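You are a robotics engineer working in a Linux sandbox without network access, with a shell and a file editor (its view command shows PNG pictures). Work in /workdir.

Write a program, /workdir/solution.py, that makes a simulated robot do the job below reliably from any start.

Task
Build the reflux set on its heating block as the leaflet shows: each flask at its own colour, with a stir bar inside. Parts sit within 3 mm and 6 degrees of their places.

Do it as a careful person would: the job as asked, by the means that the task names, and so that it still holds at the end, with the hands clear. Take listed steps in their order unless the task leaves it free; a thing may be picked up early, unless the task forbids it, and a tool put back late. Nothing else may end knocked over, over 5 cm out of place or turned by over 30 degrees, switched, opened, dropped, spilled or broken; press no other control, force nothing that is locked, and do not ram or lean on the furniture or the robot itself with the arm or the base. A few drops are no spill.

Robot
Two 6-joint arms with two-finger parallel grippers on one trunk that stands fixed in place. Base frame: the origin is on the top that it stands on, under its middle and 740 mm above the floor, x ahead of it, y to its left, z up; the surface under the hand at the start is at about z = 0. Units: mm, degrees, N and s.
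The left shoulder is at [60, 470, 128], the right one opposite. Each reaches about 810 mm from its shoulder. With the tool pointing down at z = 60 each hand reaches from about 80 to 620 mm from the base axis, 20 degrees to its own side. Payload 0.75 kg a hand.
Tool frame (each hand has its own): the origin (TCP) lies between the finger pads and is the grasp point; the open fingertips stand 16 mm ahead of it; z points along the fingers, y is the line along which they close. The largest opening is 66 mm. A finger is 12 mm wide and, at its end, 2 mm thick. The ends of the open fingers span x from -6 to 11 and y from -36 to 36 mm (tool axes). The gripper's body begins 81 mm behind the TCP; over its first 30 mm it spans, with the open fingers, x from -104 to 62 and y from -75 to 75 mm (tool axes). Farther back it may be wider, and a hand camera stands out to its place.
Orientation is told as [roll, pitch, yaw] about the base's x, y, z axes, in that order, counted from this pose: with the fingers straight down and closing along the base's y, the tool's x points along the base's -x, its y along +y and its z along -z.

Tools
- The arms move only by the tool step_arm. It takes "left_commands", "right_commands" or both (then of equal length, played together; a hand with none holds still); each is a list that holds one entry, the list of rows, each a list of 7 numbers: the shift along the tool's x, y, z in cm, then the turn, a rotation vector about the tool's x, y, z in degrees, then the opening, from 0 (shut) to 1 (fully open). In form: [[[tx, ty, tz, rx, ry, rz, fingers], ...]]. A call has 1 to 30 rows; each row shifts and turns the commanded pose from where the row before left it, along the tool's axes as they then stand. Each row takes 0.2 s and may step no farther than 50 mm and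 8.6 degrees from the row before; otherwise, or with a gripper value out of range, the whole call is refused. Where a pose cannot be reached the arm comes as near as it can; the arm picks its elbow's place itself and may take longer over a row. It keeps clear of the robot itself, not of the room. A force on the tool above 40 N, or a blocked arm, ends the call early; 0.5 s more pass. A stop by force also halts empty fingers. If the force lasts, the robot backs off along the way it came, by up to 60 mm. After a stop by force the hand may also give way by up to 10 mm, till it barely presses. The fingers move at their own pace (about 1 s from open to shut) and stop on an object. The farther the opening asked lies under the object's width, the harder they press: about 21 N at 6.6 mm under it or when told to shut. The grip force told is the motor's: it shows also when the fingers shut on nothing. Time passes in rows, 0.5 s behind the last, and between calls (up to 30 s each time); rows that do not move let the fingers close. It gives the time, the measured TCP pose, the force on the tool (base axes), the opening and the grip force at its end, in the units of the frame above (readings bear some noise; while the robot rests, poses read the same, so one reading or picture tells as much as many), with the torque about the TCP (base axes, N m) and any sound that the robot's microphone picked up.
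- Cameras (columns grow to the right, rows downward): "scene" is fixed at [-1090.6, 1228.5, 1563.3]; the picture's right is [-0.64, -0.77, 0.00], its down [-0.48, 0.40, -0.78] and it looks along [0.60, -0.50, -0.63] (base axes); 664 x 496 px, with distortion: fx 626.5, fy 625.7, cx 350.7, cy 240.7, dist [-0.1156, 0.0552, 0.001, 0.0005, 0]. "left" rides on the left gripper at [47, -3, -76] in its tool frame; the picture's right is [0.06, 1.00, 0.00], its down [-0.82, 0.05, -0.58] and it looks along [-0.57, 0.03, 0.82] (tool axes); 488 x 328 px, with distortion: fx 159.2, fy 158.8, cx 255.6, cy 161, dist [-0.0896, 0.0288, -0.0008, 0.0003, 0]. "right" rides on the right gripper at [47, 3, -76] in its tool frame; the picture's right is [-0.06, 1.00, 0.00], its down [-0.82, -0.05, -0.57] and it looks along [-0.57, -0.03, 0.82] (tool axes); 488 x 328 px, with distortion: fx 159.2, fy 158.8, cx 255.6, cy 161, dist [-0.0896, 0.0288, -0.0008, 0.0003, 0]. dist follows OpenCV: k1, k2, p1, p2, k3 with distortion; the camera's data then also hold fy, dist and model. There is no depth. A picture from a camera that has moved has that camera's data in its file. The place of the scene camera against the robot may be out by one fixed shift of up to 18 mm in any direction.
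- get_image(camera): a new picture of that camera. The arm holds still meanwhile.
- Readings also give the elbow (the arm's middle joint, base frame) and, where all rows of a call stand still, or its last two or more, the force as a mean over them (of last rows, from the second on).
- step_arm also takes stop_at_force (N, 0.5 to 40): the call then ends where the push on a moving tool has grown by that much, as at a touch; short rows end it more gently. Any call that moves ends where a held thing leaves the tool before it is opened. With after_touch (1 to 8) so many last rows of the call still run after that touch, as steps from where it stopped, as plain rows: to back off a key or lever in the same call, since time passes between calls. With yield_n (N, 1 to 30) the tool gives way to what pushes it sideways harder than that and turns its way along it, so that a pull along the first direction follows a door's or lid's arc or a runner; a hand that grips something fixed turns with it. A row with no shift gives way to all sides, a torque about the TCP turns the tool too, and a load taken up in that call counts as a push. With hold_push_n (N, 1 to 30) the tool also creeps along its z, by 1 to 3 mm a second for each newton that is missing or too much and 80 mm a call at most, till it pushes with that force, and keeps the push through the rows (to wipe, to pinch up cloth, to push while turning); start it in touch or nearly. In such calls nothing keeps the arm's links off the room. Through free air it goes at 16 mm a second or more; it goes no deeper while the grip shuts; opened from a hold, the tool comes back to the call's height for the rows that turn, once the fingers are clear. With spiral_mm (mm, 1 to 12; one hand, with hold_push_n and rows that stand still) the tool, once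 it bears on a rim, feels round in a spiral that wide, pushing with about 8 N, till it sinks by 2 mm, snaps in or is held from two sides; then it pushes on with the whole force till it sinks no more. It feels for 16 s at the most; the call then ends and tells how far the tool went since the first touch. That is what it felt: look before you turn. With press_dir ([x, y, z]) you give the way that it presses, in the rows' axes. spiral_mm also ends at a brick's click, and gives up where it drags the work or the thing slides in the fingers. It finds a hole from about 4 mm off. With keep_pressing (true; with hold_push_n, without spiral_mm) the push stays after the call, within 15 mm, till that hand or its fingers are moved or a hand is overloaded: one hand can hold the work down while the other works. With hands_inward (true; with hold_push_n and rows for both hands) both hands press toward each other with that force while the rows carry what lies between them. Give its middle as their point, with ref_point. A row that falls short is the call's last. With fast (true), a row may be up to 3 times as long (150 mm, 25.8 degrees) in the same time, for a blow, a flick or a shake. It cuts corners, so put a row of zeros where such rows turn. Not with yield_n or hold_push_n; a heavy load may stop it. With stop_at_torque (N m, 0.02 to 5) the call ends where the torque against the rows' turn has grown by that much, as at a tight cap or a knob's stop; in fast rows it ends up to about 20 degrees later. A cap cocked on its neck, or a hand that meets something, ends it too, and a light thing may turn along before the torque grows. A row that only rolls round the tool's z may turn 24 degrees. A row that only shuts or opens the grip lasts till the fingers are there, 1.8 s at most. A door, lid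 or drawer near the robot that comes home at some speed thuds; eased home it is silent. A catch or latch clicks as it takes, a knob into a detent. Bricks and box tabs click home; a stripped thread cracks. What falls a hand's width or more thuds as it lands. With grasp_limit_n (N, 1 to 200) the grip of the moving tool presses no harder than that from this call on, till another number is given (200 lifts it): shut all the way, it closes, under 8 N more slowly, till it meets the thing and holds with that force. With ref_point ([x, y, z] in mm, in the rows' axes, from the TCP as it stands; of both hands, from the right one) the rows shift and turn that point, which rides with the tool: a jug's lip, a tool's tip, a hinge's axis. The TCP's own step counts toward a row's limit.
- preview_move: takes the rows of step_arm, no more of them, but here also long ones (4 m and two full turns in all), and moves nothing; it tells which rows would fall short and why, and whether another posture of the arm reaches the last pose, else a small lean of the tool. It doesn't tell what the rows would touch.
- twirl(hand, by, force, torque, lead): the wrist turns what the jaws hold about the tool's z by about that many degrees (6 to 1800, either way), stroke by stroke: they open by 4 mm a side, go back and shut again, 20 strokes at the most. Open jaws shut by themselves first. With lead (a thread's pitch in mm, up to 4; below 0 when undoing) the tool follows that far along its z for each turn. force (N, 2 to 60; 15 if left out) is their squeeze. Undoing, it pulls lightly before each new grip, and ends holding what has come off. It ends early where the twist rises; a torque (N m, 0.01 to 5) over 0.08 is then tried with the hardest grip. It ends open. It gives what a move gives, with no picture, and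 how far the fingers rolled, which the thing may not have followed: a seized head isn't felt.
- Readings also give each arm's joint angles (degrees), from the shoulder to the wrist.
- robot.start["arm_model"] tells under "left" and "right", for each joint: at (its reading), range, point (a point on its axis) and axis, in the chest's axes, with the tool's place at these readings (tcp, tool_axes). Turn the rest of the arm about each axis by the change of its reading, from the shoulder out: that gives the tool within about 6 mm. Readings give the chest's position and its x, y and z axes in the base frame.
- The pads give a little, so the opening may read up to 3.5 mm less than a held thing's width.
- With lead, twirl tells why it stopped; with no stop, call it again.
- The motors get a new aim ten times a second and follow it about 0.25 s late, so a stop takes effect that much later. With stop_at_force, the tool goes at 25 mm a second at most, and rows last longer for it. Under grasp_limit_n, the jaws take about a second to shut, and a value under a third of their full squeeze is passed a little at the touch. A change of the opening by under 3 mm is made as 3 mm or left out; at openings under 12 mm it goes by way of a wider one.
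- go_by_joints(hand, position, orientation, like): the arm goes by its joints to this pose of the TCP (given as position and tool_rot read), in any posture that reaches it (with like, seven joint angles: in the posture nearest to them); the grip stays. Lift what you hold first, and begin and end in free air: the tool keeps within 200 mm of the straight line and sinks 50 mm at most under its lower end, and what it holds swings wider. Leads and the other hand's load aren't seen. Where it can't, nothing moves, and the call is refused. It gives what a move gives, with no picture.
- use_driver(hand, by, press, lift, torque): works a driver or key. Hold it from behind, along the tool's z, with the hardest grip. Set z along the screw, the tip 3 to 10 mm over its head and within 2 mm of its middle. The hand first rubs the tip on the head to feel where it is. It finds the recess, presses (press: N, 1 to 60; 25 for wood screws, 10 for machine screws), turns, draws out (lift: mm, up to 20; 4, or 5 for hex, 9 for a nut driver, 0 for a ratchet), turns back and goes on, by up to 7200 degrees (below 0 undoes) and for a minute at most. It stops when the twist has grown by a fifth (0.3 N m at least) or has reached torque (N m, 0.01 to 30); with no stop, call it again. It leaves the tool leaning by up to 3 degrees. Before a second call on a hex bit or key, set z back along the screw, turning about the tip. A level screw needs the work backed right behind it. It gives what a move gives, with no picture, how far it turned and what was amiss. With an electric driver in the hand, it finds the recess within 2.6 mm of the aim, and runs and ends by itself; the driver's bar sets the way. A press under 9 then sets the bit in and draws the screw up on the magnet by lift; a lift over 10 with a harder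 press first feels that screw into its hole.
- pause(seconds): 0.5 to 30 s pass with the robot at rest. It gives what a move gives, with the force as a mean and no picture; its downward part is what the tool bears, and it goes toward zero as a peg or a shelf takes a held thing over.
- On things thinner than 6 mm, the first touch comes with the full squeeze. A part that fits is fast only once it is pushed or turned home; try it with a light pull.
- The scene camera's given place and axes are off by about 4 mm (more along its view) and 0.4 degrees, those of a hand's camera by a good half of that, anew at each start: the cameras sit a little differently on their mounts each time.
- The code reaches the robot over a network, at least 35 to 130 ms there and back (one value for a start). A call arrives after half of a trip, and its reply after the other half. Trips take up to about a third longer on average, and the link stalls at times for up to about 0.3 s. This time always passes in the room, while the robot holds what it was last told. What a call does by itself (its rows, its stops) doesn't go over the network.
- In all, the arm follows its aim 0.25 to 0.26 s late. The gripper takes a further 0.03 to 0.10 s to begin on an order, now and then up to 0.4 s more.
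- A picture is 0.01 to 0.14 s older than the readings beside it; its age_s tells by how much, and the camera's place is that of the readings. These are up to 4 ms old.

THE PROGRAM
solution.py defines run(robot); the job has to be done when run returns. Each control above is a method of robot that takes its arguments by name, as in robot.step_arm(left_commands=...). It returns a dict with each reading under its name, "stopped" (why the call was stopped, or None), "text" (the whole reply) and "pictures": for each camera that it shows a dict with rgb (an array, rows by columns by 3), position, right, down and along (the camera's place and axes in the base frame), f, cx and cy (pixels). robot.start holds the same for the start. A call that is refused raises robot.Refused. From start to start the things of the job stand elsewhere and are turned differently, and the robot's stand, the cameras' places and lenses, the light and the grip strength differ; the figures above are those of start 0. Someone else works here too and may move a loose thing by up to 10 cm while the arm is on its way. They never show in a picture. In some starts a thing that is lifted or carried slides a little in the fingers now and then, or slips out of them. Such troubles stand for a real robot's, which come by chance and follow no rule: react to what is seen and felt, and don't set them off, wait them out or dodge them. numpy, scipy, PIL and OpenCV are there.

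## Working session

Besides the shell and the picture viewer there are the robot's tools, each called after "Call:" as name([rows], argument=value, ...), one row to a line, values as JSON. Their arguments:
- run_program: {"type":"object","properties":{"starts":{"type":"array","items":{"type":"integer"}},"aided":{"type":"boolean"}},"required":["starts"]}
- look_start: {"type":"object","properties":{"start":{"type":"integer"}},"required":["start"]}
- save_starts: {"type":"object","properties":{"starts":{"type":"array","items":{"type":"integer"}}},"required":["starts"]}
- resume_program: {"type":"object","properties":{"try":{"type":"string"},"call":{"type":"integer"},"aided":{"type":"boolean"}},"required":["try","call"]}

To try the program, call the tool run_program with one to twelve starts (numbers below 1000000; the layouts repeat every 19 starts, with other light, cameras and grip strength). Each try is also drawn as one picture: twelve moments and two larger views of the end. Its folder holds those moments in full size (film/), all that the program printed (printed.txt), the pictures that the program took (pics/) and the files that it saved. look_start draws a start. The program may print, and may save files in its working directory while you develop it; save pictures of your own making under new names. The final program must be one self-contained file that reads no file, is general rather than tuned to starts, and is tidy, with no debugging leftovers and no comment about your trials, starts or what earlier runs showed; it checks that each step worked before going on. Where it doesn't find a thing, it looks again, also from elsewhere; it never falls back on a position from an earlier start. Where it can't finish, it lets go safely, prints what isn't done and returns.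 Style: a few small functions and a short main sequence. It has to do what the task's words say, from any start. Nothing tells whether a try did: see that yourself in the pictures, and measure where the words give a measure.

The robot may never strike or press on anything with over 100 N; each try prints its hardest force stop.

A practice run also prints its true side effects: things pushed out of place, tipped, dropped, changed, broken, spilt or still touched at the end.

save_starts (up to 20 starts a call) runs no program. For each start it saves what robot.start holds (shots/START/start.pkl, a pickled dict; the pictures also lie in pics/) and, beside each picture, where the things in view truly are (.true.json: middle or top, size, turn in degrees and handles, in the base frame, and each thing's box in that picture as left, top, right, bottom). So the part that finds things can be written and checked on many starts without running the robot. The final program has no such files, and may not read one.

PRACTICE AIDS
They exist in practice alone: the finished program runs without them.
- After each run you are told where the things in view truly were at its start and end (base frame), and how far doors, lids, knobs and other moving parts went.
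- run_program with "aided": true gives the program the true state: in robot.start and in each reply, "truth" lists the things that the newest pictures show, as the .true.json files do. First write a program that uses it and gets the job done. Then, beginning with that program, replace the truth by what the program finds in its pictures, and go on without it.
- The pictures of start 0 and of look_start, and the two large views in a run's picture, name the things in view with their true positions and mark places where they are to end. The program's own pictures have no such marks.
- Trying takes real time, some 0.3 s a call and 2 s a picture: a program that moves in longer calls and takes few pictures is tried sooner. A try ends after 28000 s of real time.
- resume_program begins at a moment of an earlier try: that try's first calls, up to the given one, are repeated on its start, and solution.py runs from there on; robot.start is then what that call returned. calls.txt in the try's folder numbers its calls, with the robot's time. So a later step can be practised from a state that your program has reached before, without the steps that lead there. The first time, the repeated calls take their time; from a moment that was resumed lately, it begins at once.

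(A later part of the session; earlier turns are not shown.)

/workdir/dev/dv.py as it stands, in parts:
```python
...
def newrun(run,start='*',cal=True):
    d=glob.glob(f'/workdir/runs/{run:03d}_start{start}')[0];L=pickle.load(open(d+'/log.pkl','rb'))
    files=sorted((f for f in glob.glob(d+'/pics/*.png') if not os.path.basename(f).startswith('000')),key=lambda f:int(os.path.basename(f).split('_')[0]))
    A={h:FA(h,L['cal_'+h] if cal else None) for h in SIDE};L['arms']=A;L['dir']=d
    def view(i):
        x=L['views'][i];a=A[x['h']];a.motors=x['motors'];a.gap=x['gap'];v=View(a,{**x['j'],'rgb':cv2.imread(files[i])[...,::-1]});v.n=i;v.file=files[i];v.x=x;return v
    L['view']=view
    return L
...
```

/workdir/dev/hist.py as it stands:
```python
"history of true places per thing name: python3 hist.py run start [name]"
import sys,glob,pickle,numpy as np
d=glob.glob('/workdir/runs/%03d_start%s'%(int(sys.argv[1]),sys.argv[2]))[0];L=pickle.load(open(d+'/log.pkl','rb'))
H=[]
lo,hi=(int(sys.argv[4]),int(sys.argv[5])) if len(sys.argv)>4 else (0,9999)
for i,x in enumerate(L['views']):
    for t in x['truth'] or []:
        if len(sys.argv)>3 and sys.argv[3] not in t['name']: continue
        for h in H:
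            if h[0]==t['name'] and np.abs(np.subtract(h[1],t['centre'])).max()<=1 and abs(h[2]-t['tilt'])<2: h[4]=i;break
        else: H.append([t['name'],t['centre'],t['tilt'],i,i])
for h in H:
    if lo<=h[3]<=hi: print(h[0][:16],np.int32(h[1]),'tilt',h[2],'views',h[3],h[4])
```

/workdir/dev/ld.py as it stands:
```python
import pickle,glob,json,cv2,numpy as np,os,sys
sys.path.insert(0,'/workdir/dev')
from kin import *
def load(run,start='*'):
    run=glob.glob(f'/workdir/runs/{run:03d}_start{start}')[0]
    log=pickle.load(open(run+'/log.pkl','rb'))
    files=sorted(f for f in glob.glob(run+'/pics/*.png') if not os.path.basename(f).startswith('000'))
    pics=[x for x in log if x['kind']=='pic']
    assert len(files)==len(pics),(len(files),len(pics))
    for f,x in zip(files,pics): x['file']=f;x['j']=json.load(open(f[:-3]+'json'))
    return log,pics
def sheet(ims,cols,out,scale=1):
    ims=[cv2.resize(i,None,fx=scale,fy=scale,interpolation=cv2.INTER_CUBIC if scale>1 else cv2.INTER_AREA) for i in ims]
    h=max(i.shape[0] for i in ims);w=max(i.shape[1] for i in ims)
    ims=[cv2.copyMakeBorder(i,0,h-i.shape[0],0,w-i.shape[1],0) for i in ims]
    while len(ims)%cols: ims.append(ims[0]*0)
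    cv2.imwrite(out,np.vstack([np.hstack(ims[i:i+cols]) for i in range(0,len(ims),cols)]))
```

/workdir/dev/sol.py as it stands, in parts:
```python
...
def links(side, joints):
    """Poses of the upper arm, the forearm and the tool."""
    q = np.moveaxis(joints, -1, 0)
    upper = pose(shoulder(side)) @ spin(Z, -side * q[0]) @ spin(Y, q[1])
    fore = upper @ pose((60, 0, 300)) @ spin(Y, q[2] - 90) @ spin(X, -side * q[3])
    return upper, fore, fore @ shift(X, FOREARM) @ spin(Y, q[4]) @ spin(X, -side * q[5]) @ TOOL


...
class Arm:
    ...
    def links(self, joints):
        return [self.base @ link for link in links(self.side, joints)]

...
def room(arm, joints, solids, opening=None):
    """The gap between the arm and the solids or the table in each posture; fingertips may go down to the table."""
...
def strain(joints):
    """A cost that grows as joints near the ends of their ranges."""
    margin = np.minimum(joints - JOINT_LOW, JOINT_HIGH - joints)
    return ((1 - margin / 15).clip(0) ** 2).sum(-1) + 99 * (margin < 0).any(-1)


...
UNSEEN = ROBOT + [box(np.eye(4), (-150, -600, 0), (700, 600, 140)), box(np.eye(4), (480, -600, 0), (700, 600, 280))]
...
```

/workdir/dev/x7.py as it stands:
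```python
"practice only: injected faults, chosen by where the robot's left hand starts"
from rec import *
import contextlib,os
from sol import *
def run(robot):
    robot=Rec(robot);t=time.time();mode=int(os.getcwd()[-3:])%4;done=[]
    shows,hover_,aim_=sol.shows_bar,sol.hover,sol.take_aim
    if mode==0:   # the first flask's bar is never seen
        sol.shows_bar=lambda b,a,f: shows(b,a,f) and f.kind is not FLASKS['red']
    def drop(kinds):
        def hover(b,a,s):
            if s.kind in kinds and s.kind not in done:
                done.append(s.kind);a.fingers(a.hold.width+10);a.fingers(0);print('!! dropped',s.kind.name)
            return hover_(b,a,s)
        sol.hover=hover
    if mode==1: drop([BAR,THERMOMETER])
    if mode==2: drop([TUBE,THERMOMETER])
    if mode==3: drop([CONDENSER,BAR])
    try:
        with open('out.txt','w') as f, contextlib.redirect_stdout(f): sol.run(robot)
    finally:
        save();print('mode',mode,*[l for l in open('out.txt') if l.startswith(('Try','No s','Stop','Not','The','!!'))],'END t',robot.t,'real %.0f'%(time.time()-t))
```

Call:
run_program(starts=[320,321,322,323,325,326], aided=true)

```text
start 320: the program ran to its end; ended at 3828 s after 2506 calls; force stops 0; side effects: none; picture: runs/028_start320/film.png
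truly, at the start (base frame, mm): red-banded flask middle [336.0, 388.0, 34.0], turned -66.0 degrees; short stir bar middle [121.0, 267.0, 4.0], turned -170.0 degrees; air condenser middle [453.0, -74.0, 70.0], turned -93.0 degrees; guard tube middle [281.0, -188.0, 11.0], turned -130.0 degrees; blue-banded flask middle [325.0, 461.0, 34.0], turned -156.0 degrees; short stir bar middle [121.0, 321.0, 4.0], turned 47.0 degrees; air condenser middle [450.0, -129.0, 70.0], turned -93.0 degrees; guard tube middle [413.0, -323.0, 34.0], turned -65.0 degrees; green-banded flask middle [439.0, 179.0, 34.0], turned -67.0 degrees; short stir bar middle [275.0, 246.0, 4.0], turned -51.0 degrees; air condenser middle [448.0, -184.0, 70.0], turned -93.0 degrees; guard tube middle [453.0, -290.0, 34.0], turned 8.0 degrees; dial thermometer middle [38.0, -270.0, 9.0], turned 88.0 degrees; stir bar stand middle [258.0, 350.0, 7.0], turned -90.0 degrees; guard tube stand middle [168.0, -208.0, 17.0], turned -124.0 degrees; condenser stand middle [450.0, -129.0, 15.0], turned -93.0 degrees
truly, at the end (base frame, mm): red-banded flask middle [309.0, 181.0, 81.0], turned -64.0 degrees; air condenser middle [307.0, 44.0, 155.0], turned -61.0 degrees; guard tube middle [307.0, 44.0, 229.0], turned 23.0 degrees; blue-banded flask middle [308.0, 113.0, 81.0], turned 98.0 degrees; air condenser middle [308.0, 113.0, 155.0], turned -93.0 degrees; guard tube middle [309.0, 181.0, 229.0], turned -104.0 degrees; green-banded flask middle [307.0, 43.0, 81.0], turned -116.0 degrees; air condenser middle [309.0, 181.0, 155.0], turned -124.0 degrees; guard tube middle [307.0, 113.0, 229.0], turned 87.0 degrees; dial thermometer middle [308.0, -8.0, 69.0], turned -172.0 degrees; stir bar stand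 middle [258.0, 350.0, 7.0], turned -90.0 degrees; guard tube stand middle [168.0, -208.0, 17.0], turned -124.0 degrees
mode 0 Trying again, since the green flask is no longer where it was.
 No stir bar is seen in the red flask yet.
 Trying again, since no stir bar was found.
 Trying again, since no stir bar was found.
 Trying again, since no stir bar was found.
 Trying again, since no stir bar was found.
 Trying again, since the stir bar is no longer where it was.
 Trying again, since no stir bar was found.
 Trying again, since no stir bar was found.
 Trying again, since no stir bar was found.
 Trying again, since no stir bar was found.
 The stir bar that went down the neck cannot be fetched from anywhere else; it may lie hidden in the flask.
 Not built in: 1 x stir bar.
 END t 3827.6 real 1597

start 321: the program ran to its end; ended at 1856 s after 1163 calls; force stops 0; side effects: none; picture: runs/028_start321/film.png
truly, at the start (base frame, mm): red-banded flask middle [348.0, 269.0, 34.0], turned 63.0 degrees; short stir bar middle [169.0, 366.0, 18.0], turned -95.0 degrees; air condenser middle [275.0, -209.0, 70.0], turned -91.0 degrees; guard tube middle [164.0, -124.0, 28.0], turned 131.0 degrees; blue-banded flask middle [302.0, 425.0, 34.0], turned 88.0 degrees; short stir bar middle [-15.0, 267.0, 4.0], turned 157.0 degrees; air condenser middle [274.0, -264.0, 70.0], turned -91.0 degrees; guard tube middle [287.0, -70.0, 34.0], turned -42.0 degrees; green-banded flask middle [321.0, 141.0, 34.0], turned 164.0 degrees; short stir bar middle [136.0, 212.0, 4.0], turned 111.0 degrees; air condenser middle [273.0, -319.0, 70.0], turned -91.0 degrees; guard tube middle [282.0, 13.0, 34.0], turned -114.0 degrees; dial thermometer middle [331.0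, -75.0, 9.0], turned 136.0 degrees; condenser stand middle [274.0, -264.0, 15.0], turned -91.0 degrees; reflux leaflet middle [556.0, 14.0, 133.0], turned -91.0 degrees; guard tube stand middle [168.0, -240.0, 17.0], turned -90.0 degrees
truly, at the end (base frame, mm): red-banded flask middle [209.0, 131.0, 81.0], turned 45.0 degrees; air condenser middle [209.0, 131.0, 155.0], turned 32.0 degrees; guard tube middle [209.0, -5.0, 229.0], turned -137.0 degrees; blue-banded flask middle [209.0, 63.0, 81.0], turned -21.0 degrees; air condenser middle [209.0, 63.0, 155.0], turned 1.0 degrees; guard tube middle [209.0, 131.0, 229.0], turned -91.0 degrees; green-banded flask middle [209.0, -5.0, 81.0], turned 114.0 degrees; air condenser middle [209.0, -5.0, 155.0], turned -115.0 degrees; guard tube middle [209.0, 63.0, 229.0], turned -151.0 degrees; dial thermometer middle [208.0, -58.0, 69.0], turned -6.0 degrees; stir bar stand middle [165.0, 326.0, 7.0], turned -94.0 degrees; condenser stand middle [274.0, -264.0, 15.0], turned -91.0 degrees; guard tube stand middle [168.0, -241.0, 17.0], turned -90.0 degrees
mode 1 !! dropped stir bar
 No stir bar is seen in the red flask yet.
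 Trying again, since the stir bar is no longer where it was.
 !! 904.7 None ["left hand out of reach, approached as far as the arm can: row 3 (row 3: the arm would meet the robot's body; short by 6.0 mm and 6.0 degrees)"]
 !! dropped thermometer
 Trying again, since the thermometer is not seen in its place.
 The reflux set is built.
 END t 1856.1 real 860

start 322: the program ran to its end; ended at 1533 s after 968 calls; force stops 0; side effects: none; picture: runs/028_start322/film.png
truly, at the start (base frame, mm): red-banded flask middle [426.0, 260.0, 34.0], turned 132.0 degrees; short stir bar middle [371.0, 323.0, 4.0], turned 99.0 degrees; air condenser middle [339.0, -197.0, 70.0], turned -69.0 degrees; guard tube middle [394.0, 120.0, 34.0], turned 137.0 degrees; blue-banded flask middle [457.0, 425.0, 34.0], turned -32.0 degrees; short stir bar middle [147.0, 196.0, 4.0], turned -99.0 degrees; air condenser middle [359.0, -249.0, 70.0], turned -69.0 degrees; guard tube middle [239.0, -354.0, 34.0], turned 125.0 degrees; green-banded flask middle [334.0, 235.0, 34.0], turned -47.0 degrees; short stir bar middle [284.0, 265.0, 4.0], turned -46.0 degrees; air condenser middle [378.0, -300.0, 70.0], turned -69.0 degrees; guard tube middle [397.0, -51.0, 34.0], turned 33.0 degrees; dial thermometer middle [330.0, -58.0, 9.0], turned 6.0 degrees; stir bar stand middle [208.0, 300.0, 7.0], turned -90.0 degrees; condenser stand middle [359.0, -249.0, 15.0], turned -69.0 degrees; guard tube stand middle [222.0, -257.0, 17.0], turned -104.0 degrees
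truly, at the end (base frame, mm): red-banded flask middle [258.0, 130.0, 81.0], turned 98.0 degrees; air condenser middle [258.0, 129.0, 155.0], turned 20.0 degrees; guard tube middle [259.0, 63.0, 229.0], turned 165.0 degrees; blue-banded flask middle [259.0, 63.0, 81.0], turned -119.0 degrees; air condenser middle [259.0, -5.0, 155.0], turned 12.0 degrees; guard tube middle [259.0, -6.0, 229.0], turned 98.0 degrees; green-banded flask middle [259.0, -6.0, 81.0], turned -110.0 degrees; air condenser middle [258.0, 63.0, 155.0], turned -87.0 degrees; guard tube middle [259.0, 129.0, 229.0], turned 20.0 degrees; dial thermometer middle [258.0, -58.0, 69.0], turned 113.0 degrees; stir bar stand middle [208.0, 300.0, 7.0], turned -90.0 degrees; guard tube stand middle [222.0, -257.0, 17.0], turned -104.0 degrees; condenser stand middle [358.0, -249.0, 15.0], turned -69.0 degrees
mode 2 !! dropped thermometer
 Trying again, since the thermometer is not seen in its place.
 !! dropped guard tube
 The reflux set is built.
 END t 1532.9 real 717

start 323: the program ran to its end; ended at 1069 s after 643 calls; force stops 0; side effects: none; picture: runs/028_start323/film.png
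truly, at the start (base frame, mm): red-banded flask middle [363.0, 362.0, 34.0], turned 108.0 degrees; short stir bar middle [231.0, 376.0, 4.0], turned -156.0 degrees; air condenser middle [388.0, -200.0, 70.0], turned -96.0 degrees; guard tube middle [266.0, -178.0, 34.0], turned -111.0 degrees; blue-banded flask middle [285.0, 516.0, 34.0], turned 126.0 degrees; short stir bar middle [312.0, 271.0, 4.0], turned -27.0 degrees; air condenser middle [382.0, -255.0, 70.0], turned -96.0 degrees; guard tube middle [400.0, 67.0, 34.0], turned 143.0 degrees; green-banded flask middle [381.0, 147.0, 34.0], turned -126.0 degrees; short stir bar middle [74.0, 218.0, 4.0], turned -118.0 degrees; air condenser middle [376.0, -309.0, 70.0], turned -96.0 degrees; guard tube middle [281.0, -356.0, 34.0], turned 161.0 degrees; dial thermometer middle [367.0, -86.0, 9.0], turned -94.0 degrees; guard tube stand middle [218.0, -240.0, 17.0], turned -90.0 degrees; condenser stand middle [382.0, -255.0, 15.0], turned -96.0 degrees; stir bar stand middle [123.0, 216.0, 7.0], turned -116.0 degrees
truly, at the end (base frame, mm): red-banded flask middle [257.0, 129.0, 81.0], turned 93.0 degrees; short stir bar middle [257.0, 135.0, 54.0], turned -10.0 degrees; air condenser middle [140.0, 158.0, 14.0], turned -31.0 degrees; guard tube middle [266.0, -178.0, 34.0], turned -111.0 degrees; blue-banded flask middle [258.0, 61.0, 81.0], turned -25.0 degrees; short stir bar middle [252.0, 65.0, 54.0], turned 90.0 degrees; air condenser middle [395.0, -214.0, 70.0], turned -99.0 degrees; guard tube middle [400.0, 67.0, 34.0], turned 143.0 degrees; green-banded flask middle [258.0, -7.0, 81.0], turned -147.0 degrees; air condenser middle [387.0, -268.0, 70.0], turned -99.0 degrees; guard tube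 middle [281.0, -356.0, 34.0], turned 161.0 degrees; dial thermometer middle [258.0, -58.0, 69.0], turned -125.0 degrees; guard tube stand middle [218.0, -240.0, 17.0], turned -90.0 degrees; condenser stand middle [395.0, -214.0, 15.0], turned -99.0 degrees; stir bar stand middle [123.0, 216.0, 7.0], turned -116.0 degrees
mode 3 !! dropped stir bar
 No stir bar is seen in the red flask yet.
 !! dropped condenser
 Trying again, since the right arm has no clear way.
 Trying again, since there is no free spot for the condenser.
 Trying again, since there is no free spot for the condenser.
 Trying again, since there is no free spot for the condenser.
 Trying again, since there is no free spot for the condenser.
 Trying again, since there is no free spot for the condenser.
 Trying again, since there is no free spot for the condenser.
 Trying again, since there is no free spot for the condenser.
 Trying again, since there is no free spot for the condenser.
 Stopped, since there is no free spot for the condenser.
 Not built in: 3 x condenser, 3 x guard tube.
 END t 1068.9 real 514

start 325: the program ran to its end; ended at 159 s after 95 calls; force stops 0; side effects: none; picture: runs/028_start325/film.png
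truly, at the start (base frame, mm): red-banded flask middle [362.0, 335.0, 34.0], turned -96.0 degrees; short stir bar middle [258.0, 390.0, 18.0], turned -90.0 degrees; air condenser middle [469.0, -59.0, 70.0], turned -111.0 degrees; guard tube middle [212.0, -252.0, 34.0], turned -54.0 degrees; blue-banded flask middle [438.0, 425.0, 34.0], turned -60.0 degrees; short stir bar middle [113.0, 282.0, 4.0], turned -174.0 degrees; air condenser middle [449.0, -110.0, 70.0], turned -111.0 degrees; guard tube middle [475.0, 91.0, 34.0], turned -42.0 degrees; green-banded flask middle [473.0, 174.0, 34.0], turned 73.0 degrees; short stir bar middle [156.0, 120.0, 4.0], turned 110.0 degrees; air condenser middle [429.0, -162.0, 70.0], turned -111.0 degrees; guard tube middle [241.0, -144.0, 34.0], turned 93.0 degrees; dial thermometer middle [381.0, -88.0, 9.0], turned 1.0 degrees; guard tube stand middle [286.0, -241.0, 17.0], turned -84.0 degrees; condenser stand middle [449.0, -110.0, 15.0], turned -111.0 degrees; stir bar stand middle [258.0, 350.0, 7.0], turned -90.0 degrees
truly, at the end (base frame, mm): red-banded flask middle [362.0, 335.0, 34.0], turned -96.0 degrees; air condenser middle [469.0, -59.0, 70.0], turned -111.0 degrees; guard tube middle [212.0, -252.0, 34.0], turned -54.0 degrees; blue-banded flask middle [438.0, 425.0, 34.0], turned -60.0 degrees; short stir bar middle [113.0, 282.0, 4.0], turned -174.0 degrees; air condenser middle [449.0, -110.0, 70.0], turned -111.0 degrees; guard tube middle [475.0, 91.0, 34.0], turned -42.0 degrees; green-banded flask middle [473.0, 174.0, 34.0], turned 73.0 degrees; short stir bar middle [156.0, 120.0, 4.0], turned 110.0 degrees; air condenser middle [429.0, -162.0, 70.0], turned -111.0 degrees; guard tube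 middle [241.0, -144.0, 34.0], turned 93.0 degrees; dial thermometer middle [381.0, -88.0, 9.0], turned 1.0 degrees; stir bar stand middle [258.0, 350.0, 7.0], turned -90.0 degrees; guard tube stand middle [286.0, -241.0, 17.0], turned -84.0 degrees
mode 1 Stopped, since the right arm has no clear way.
 Not built in: 1 x red flask, 1 x blue flask, 1 x green flask, 1 x thermometer, 3 x condenser, 3 x guard tube, 3 x stir bar.
 END t 159.0 real 61

start 326: the program ran to its end; ended at 1876 s after 1176 calls; force stops 0; side effects: none; picture: runs/028_start326/film.png
truly, at the start (base frame, mm): red-banded flask middle [452.0, 269.0, 34.0], turned -56.0 degrees; short stir bar middle [137.0, 324.0, 4.0], turned -168.0 degrees; air condenser middle [419.0, -150.0, 70.0], turned -121.0 degrees; guard tube middle [352.0, -327.0, 34.0], turned -28.0 degrees; blue-banded flask middle [375.0, 370.0, 34.0], turned -124.0 degrees; short stir bar middle [388.0, 234.0, 4.0], turned -89.0 degrees; air condenser middle [390.0, -197.0, 70.0], turned -121.0 degrees; guard tube middle [240.0, -306.0, 34.0], turned 110.0 degrees; green-banded flask middle [372.0, 300.0, 34.0], turned -74.0 degrees; short stir bar middle [202.0, 231.0, 4.0], turned 25.0 degrees; air condenser middle [362.0, -245.0, 70.0], turned -121.0 degrees; dial thermometer middle [198.0, -103.0, 9.0], turned -85.0 degrees; guard tube stand middle [268.0, -190.0, 17.0], turned -90.0 degrees; condenser stand middle [390.0, -197.0, 15.0], turned -121.0 degrees; reflux leaflet middle [609.0, 42.0, 133.0], turned -87.0 degrees; stir bar stand middle [258.0, 350.0, 7.0], turned -90.0 degrees
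truly, at the end (base frame, mm): red-banded flask middle [308.0, 180.0, 81.0], turned -82.0 degrees; air condenser middle [308.0, 181.0, 155.0], turned -6.0 degrees; guard tube middle [309.0, 111.0, 229.0], turned 91.0 degrees; blue-banded flask middle [309.0, 112.0, 81.0], turned 164.0 degrees; air condenser middle [309.0, 112.0, 155.0], turned -19.0 degrees; guard tube middle [309.0, 45.0, 229.0], turned -117.0 degrees; green-banded flask middle [309.0, 44.0, 81.0], turned -158.0 degrees; air condenser middle [309.0, 45.0, 155.0], turned -154.0 degrees; guard tube middle [308.0, 181.0, 229.0], turned 94.0 degrees; dial thermometer middle [308.0, -8.0, 69.0], turned -176.0 degrees; stir bar stand middle [258.0, 350.0, 7.0], turned -90.0 degrees; guard tube stand middle [268.0, -190.0, 17.0], turned -90.0 degrees; condenser stand middle [390.0, -198.0, 15.0], turned -121.0 degrees
mode 2 !! dropped thermometer
 Trying again, since the thermometer is not seen in its place.
 !! dropped guard tube
 Trying again, since the guard tube does not go into its place.
 Trying again, since the guard tube is no longer where it was.
 The reflux set is built.
 END t 1875.6 real 863
```

```bash
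cd /workdir; for d in runs/028_*; do cp $d/out.txt $d/printed.txt; done; awk '/^[0-9]+ condenser/,0' runs/028_start323/out.txt | cut -c1-200 | head -14; cd dev; python3 hist.py 28 323 "air cond" | tail -8; python3 - <<'E'
from dv import *
L=newrun(28,325,cal=False)
print(len(L['views']))
for i,x in list(enumerate(L['views']))[-9:]:
    a=L['arms'][x['h']];T=a.links(x['motors'])[2];a.gap=66
    print(i,x['h'],x['motors'].round(),T[:3,3].round(),T[:3,2],'room %.0f'%room(a,x['motors'][None],UNSEEN)[0],'strain %.1f'%strain(x['motors']))
for m in L['moves'][-5:]: print(m[0],round(m[1]),m[4].round())
E
```

```text
984 condenser right [ 387.21 -201.21   68.97] view 204 call 593
   measure 0.69 moved [-0.23  0.05  0.53]
   grasp 0.5 w 28/54 lean 45 [ 0.46 -0.54 -0.7 ] view 206
   last 1.00 err [-0.41 -0.18 -1.37] [-0.02 -0.3  -0.11] gap 26.8
   grip1 0.92 [ 0.05 -0.    0.2 ] 0.3
!! dropped condenser
   place 0.3 [ 0.45  0.54 -0.71] [ 77.  29.  61. -25.  51.  36.] view 208
   host 0.51 moved [-0.29 -0.58 -0.57] side 0.60 off [-0.21 -0.11  0.44] from [-30.27 203.73 -83.04]
   grip2 0.29 [-1.03  0.36  5.1 ] -3.0 slid 0.71 [ 8.06 -0.53 36.32] -13.8 TAKEN
   place 1.1 [ 0.17  0.49 -0.85] [72. 49. 13. -1. 87.  2.] view 213
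Trying again, since the right arm has no clear way.
Trying again, since there is no free spot for the condenser.
Trying again, since there is no free spot for the condenser.
Trying again, since there is no free spot for the condenser.
air condenser [ 382 -255   70] tilt 0 views 0 207
air condenser [ 376 -309   70] tilt 0 views 0 207
air condenser [ 388 -200  103] tilt 0 views 207 207
air condenser [262 131 169] tilt 13 views 208 208
air condenser [ 395 -214   70] tilt 0 views 208 212
air condenser [ 387 -268   70] tilt 0 views 208 212
air condenser [259 136 170] tilt 13 views 209 209
air condenser [261 133 167] tilt 13 views 210 212
38
29 left [  79.    2.   99.   14.   87. -117.] [ 77. 127. 181.] [-0.25  0.07 -0.96] room 23 strain 0.0
30 left [  73.   -0.   98.    0.   83. -122.] [163. 130. 190.] [-0. -0. -1.] room 34 strain 0.0
31 left [ 73. -19. 119.   1.  64.  -2.] [147. 176. 185.] [ 0.07 -0.26 -0.96] room 28 strain 0.0
32 right [67. 23. 63.  2. 80. -8.] [258.  10. 212.] [ 0.06  0.24 -0.97] room 55 strain 0.0
33 right [ 53.  39.  39.  18.  93. -64.] [346.  12. 194.] [-0.17  0.29 -0.94] room 36 strain 0.0
34 right [  71.   43.   34.   -9.   85. -154.] [281.  90. 190.] [ 0.24  0.24 -0.94] room 33 strain 0.0
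35 right [ 84.  37.  50. -35.  88.  84.] [231.  57. 178.] [ 0.57  0.   -0.82] room 20 strain 0.0
36 right [ 86.  41.  39. -33.  88.  69.] [207.  97. 205.] [ 0.55  0.16 -0.82] room 47 strain 0.0
37 right [ 53.  39.  40.  18.  93. 115.] [345.  12. 195.] [-0.17  0.3  -0.94] room 38 strain 0.0
right 147 [ 86.  41.  39. -33.  88.  69.]
right 149 [ 73.  24.  50. -16.  75.  28.]
right 154 [ 53.  39.  40.  18.  93. 115.]
right 156 [ 33.   3.  74.  19. 110.  68.]
right 159 [ -0. -40. 120.   0.  80.  -0.]
```

```bash
cd /workdir; ls -la . src dev versions | head -150; wc -l src/*.py
```

```text
.:
total 80
drwxr-xr-x  11 agent agent 4096 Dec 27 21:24 .
drwxr-xr-x  22 root  root  4096 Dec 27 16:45 ..
drwxr-xr-x   2 agent agent 4096 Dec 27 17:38 __pycache__
-rwxr-xr-x   1 agent agent   55 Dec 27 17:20 build.sh
drwxr-xr-x   5 agent agent 4096 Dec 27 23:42 dev
-rwxr-xr-x   1 agent agent  166 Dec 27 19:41 final.sh
-rw-r--r--   1 agent agent  747 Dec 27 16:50 geo.py
-rw-r--r--   1 agent agent  577 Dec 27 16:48 lay.py
-rwxr-xr-x   1 agent agent  203 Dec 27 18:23 par.sh
-rwxr-xr-x   1 agent agent  160 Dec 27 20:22 par2.sh
drwxr-xr-x   2 agent agent 4096 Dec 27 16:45 pics
drwxr-xr-x 133 agent agent 4096 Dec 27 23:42 runs
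drwxr-xr-x  27 agent agent 4096 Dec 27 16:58 shots
-rw-r--r--   1 agent agent   64 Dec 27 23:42 solution.py
drwxr-xr-x   2 agent agent 4096 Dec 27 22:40 src
drwxr-xr-x   3 agent agent 4096 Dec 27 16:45 start0
drwxr-xr-x   2 agent agent 4096 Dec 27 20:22 v
drwxr-xr-x   3 agent agent 4096 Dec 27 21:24 versions

dev:
total 6820
drwxr-xr-x  5 agent agent    4096 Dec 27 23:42 .
drwxr-xr-x 11 agent agent    4096 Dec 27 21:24 ..
drwxr-xr-x  2 agent agent    4096 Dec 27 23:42 __pycache__
-rwxr-xr-x  1 agent agent     458 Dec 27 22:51 after.sh
-rw-r--r--  1 agent agent     665 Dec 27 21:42 bars.py
drwxr-xr-x  2 agent agent    4096 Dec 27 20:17 bench
-rw-r--r--  1 agent agent    6219 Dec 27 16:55 blk.py
-rw-r--r--  1 agent agent     927 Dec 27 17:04 blk2.py
-rw-r--r--  1 agent agent     893 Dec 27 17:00 blkall.py
-rw-r--r--  1 agent agent     508 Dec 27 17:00 blocks.json
-rw-r--r--  1 agent agent     779 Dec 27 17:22 cal3.pkl
-rw-r--r--  1 agent agent    1091 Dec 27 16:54 cam.py
-rw-r--r--  1 agent agent    1918 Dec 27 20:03 cands.py
-rw-r--r--  1 agent agent     355 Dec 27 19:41 chk.py
-rw-r--r--  1 agent agent    1930 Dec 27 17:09 close.py
-rw-r--r--  1 agent agent    3381 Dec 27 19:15 dv.py
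-rw-r--r--  1 agent agent    3583 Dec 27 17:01 expl.py
-rw-r--r--  1 agent agent    1106 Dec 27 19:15 fake.py
-rw-r--r--  1 agent agent     650 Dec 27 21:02 fin.py
-rw-r--r--  1 agent agent   72444 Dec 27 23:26 final.py
-rw-r--r--  1 agent agent 1467212 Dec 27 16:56 fit3.pkl
-rw-r--r--  1 agent agent 5066920 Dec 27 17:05 fitall.pkl
-rw-r--r--  1 agent agent     983 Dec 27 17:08 fric.py
-rw-r--r--  1 agent agent     738 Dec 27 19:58 hist.py
-rw-r--r--  1 agent agent    1721 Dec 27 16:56 kerr.py
-rw-r--r--  1 agent agent    1968 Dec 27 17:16 kerr2.py
-rw-r--r--  1 agent agent    1551 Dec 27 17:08 kin.py
-rw-r--r--  1 agent agent     974 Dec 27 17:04 ld.py
-rw-r--r--  1 agent agent     807 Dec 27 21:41 leaf.py
-rw-r--r--  1 agent agent    1060 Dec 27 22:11 margins.py
-rw-r--r--  1 agent agent     316 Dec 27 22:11 misses.py
-rw-r--r--  1 agent agent     845 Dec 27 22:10 moved.py
-rw-r--r--  1 agent agent    1515 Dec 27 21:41 necks.py
-rw-r--r--  1 agent agent    1735 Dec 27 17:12 prof.py
-rw-r--r--  1 agent agent    1728 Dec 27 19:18 rec.py
-rw-r--r--  1 agent agent    1276 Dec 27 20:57 slides.py
-rw-r--r--  1 agent agent   74762 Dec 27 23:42 sol.py
drwxr-xr-x  2 agent agent    4096 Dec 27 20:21 src_run17
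-rw-r--r--  1 agent agent      64 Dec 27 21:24 stub.py
-rw-r--r--  1 agent agent     544 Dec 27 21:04 t.py
-rw-r--r--  1 agent agent     843 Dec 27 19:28 t2.py
-rw-r--r--  1 agent agent     551 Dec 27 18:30 t3.py
-rw-r--r--  1 agent agent     717 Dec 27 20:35 t_back.py
-rw-r--r--  1 agent agent     758 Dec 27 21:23 t_barf.py
-rw-r--r--  1 agent agent     943 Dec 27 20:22 t_detect.py
-rw-r--r--  1 agent agent    1819 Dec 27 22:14 t_down.py
-rw-r--r--  1 agent agent    1680 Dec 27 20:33 t_grip.py
-rw-r--r--  1 agent agent    1723 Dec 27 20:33 t_grip2.py
-rw-r--r--  1 agent agent    1412 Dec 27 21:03 t_low.py
-rw-r--r--  1 agent agent     962 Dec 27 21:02 t_plan.py
-rw-r--r--  1 agent agent    1364 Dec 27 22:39 t_risk.py
-rw-r--r--  1 agent agent    1025 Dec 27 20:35 t_spot.py
-rw-r--r--  1 agent agent    1311 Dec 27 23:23 t_swing.py
-rw-r--r--  1 agent agent     665 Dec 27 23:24 t_swing2.py
-rw-r--r--  1 agent agent     745 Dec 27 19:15 tb.py
-rw-r--r--  1 agent agent    1146 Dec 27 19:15 top.py
-rw-r--r--  1 agent agent   37112 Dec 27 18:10 truth.json
-rw-r--r--  1 agent agent    1867 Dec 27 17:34 tune.py
-rw-r--r--  1 agent agent     268 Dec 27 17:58 x1.py
-rw-r--r--  1 agent agent    2761 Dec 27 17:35 x2.py
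-rw-r--r--  1 agent agent    1233 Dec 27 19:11 x3.py
-rw-r--r--  1 agent agent     346 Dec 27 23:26 x4.py
-rw-r--r--  1 agent agent     979 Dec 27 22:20 x5.py
-rw-r--r--  1 agent agent    1960 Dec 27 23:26 x6.py
-rw-r--r--  1 agent agent    1077 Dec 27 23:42 x7.py

src:
total 96
drwxr-xr-x  2 agent agent  4096 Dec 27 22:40 .
drwxr-xr-x 11 agent agent  4096 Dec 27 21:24 ..
-rw-r--r--  1 agent agent  3709 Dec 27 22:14 a_core.py
-rw-r--r--  1 agent agent  6371 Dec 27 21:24 b_arm.py
-rw-r--r--  1 agent agent 12435 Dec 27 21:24 c_view.py
-rw-r--r--  1 agent agent 10323 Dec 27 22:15 d_parts.py
-rw-r--r--  1 agent agent  8061 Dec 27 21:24 e_plan.py
-rw-r--r--  1 agent agent  6701 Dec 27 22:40 f_find.py
-rw-r--r--  1 agent agent  5628 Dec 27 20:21 g_job.py
-rw-r--r--  1 agent agent  3271 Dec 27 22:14 h_hands.py
-rw-r--r--  1 agent agent 14282 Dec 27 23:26 i_moves.py
-rw-r--r--  1 agent agent  3981 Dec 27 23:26 j_main.py

versions:
total 84
drwxr-xr-x  3 agent agent  4096 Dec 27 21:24 .
drwxr-xr-x 11 agent agent  4096 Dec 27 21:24 ..
drwxr-xr-x  2 agent agent  4096 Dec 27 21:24 src_v1
-rw-r--r--  1 agent agent 70690 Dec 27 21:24 v1.py
  105 src/a_core.py
  122 src/b_arm.py
  240 src/c_view.py
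  181 src/d_parts.py
  157 src/e_plan.py
  124 src/f_find.py
  127 src/g_job.py
   60 src/h_hands.py
  278 src/i_moves.py
  109 src/j_main.py
 1503 total
```

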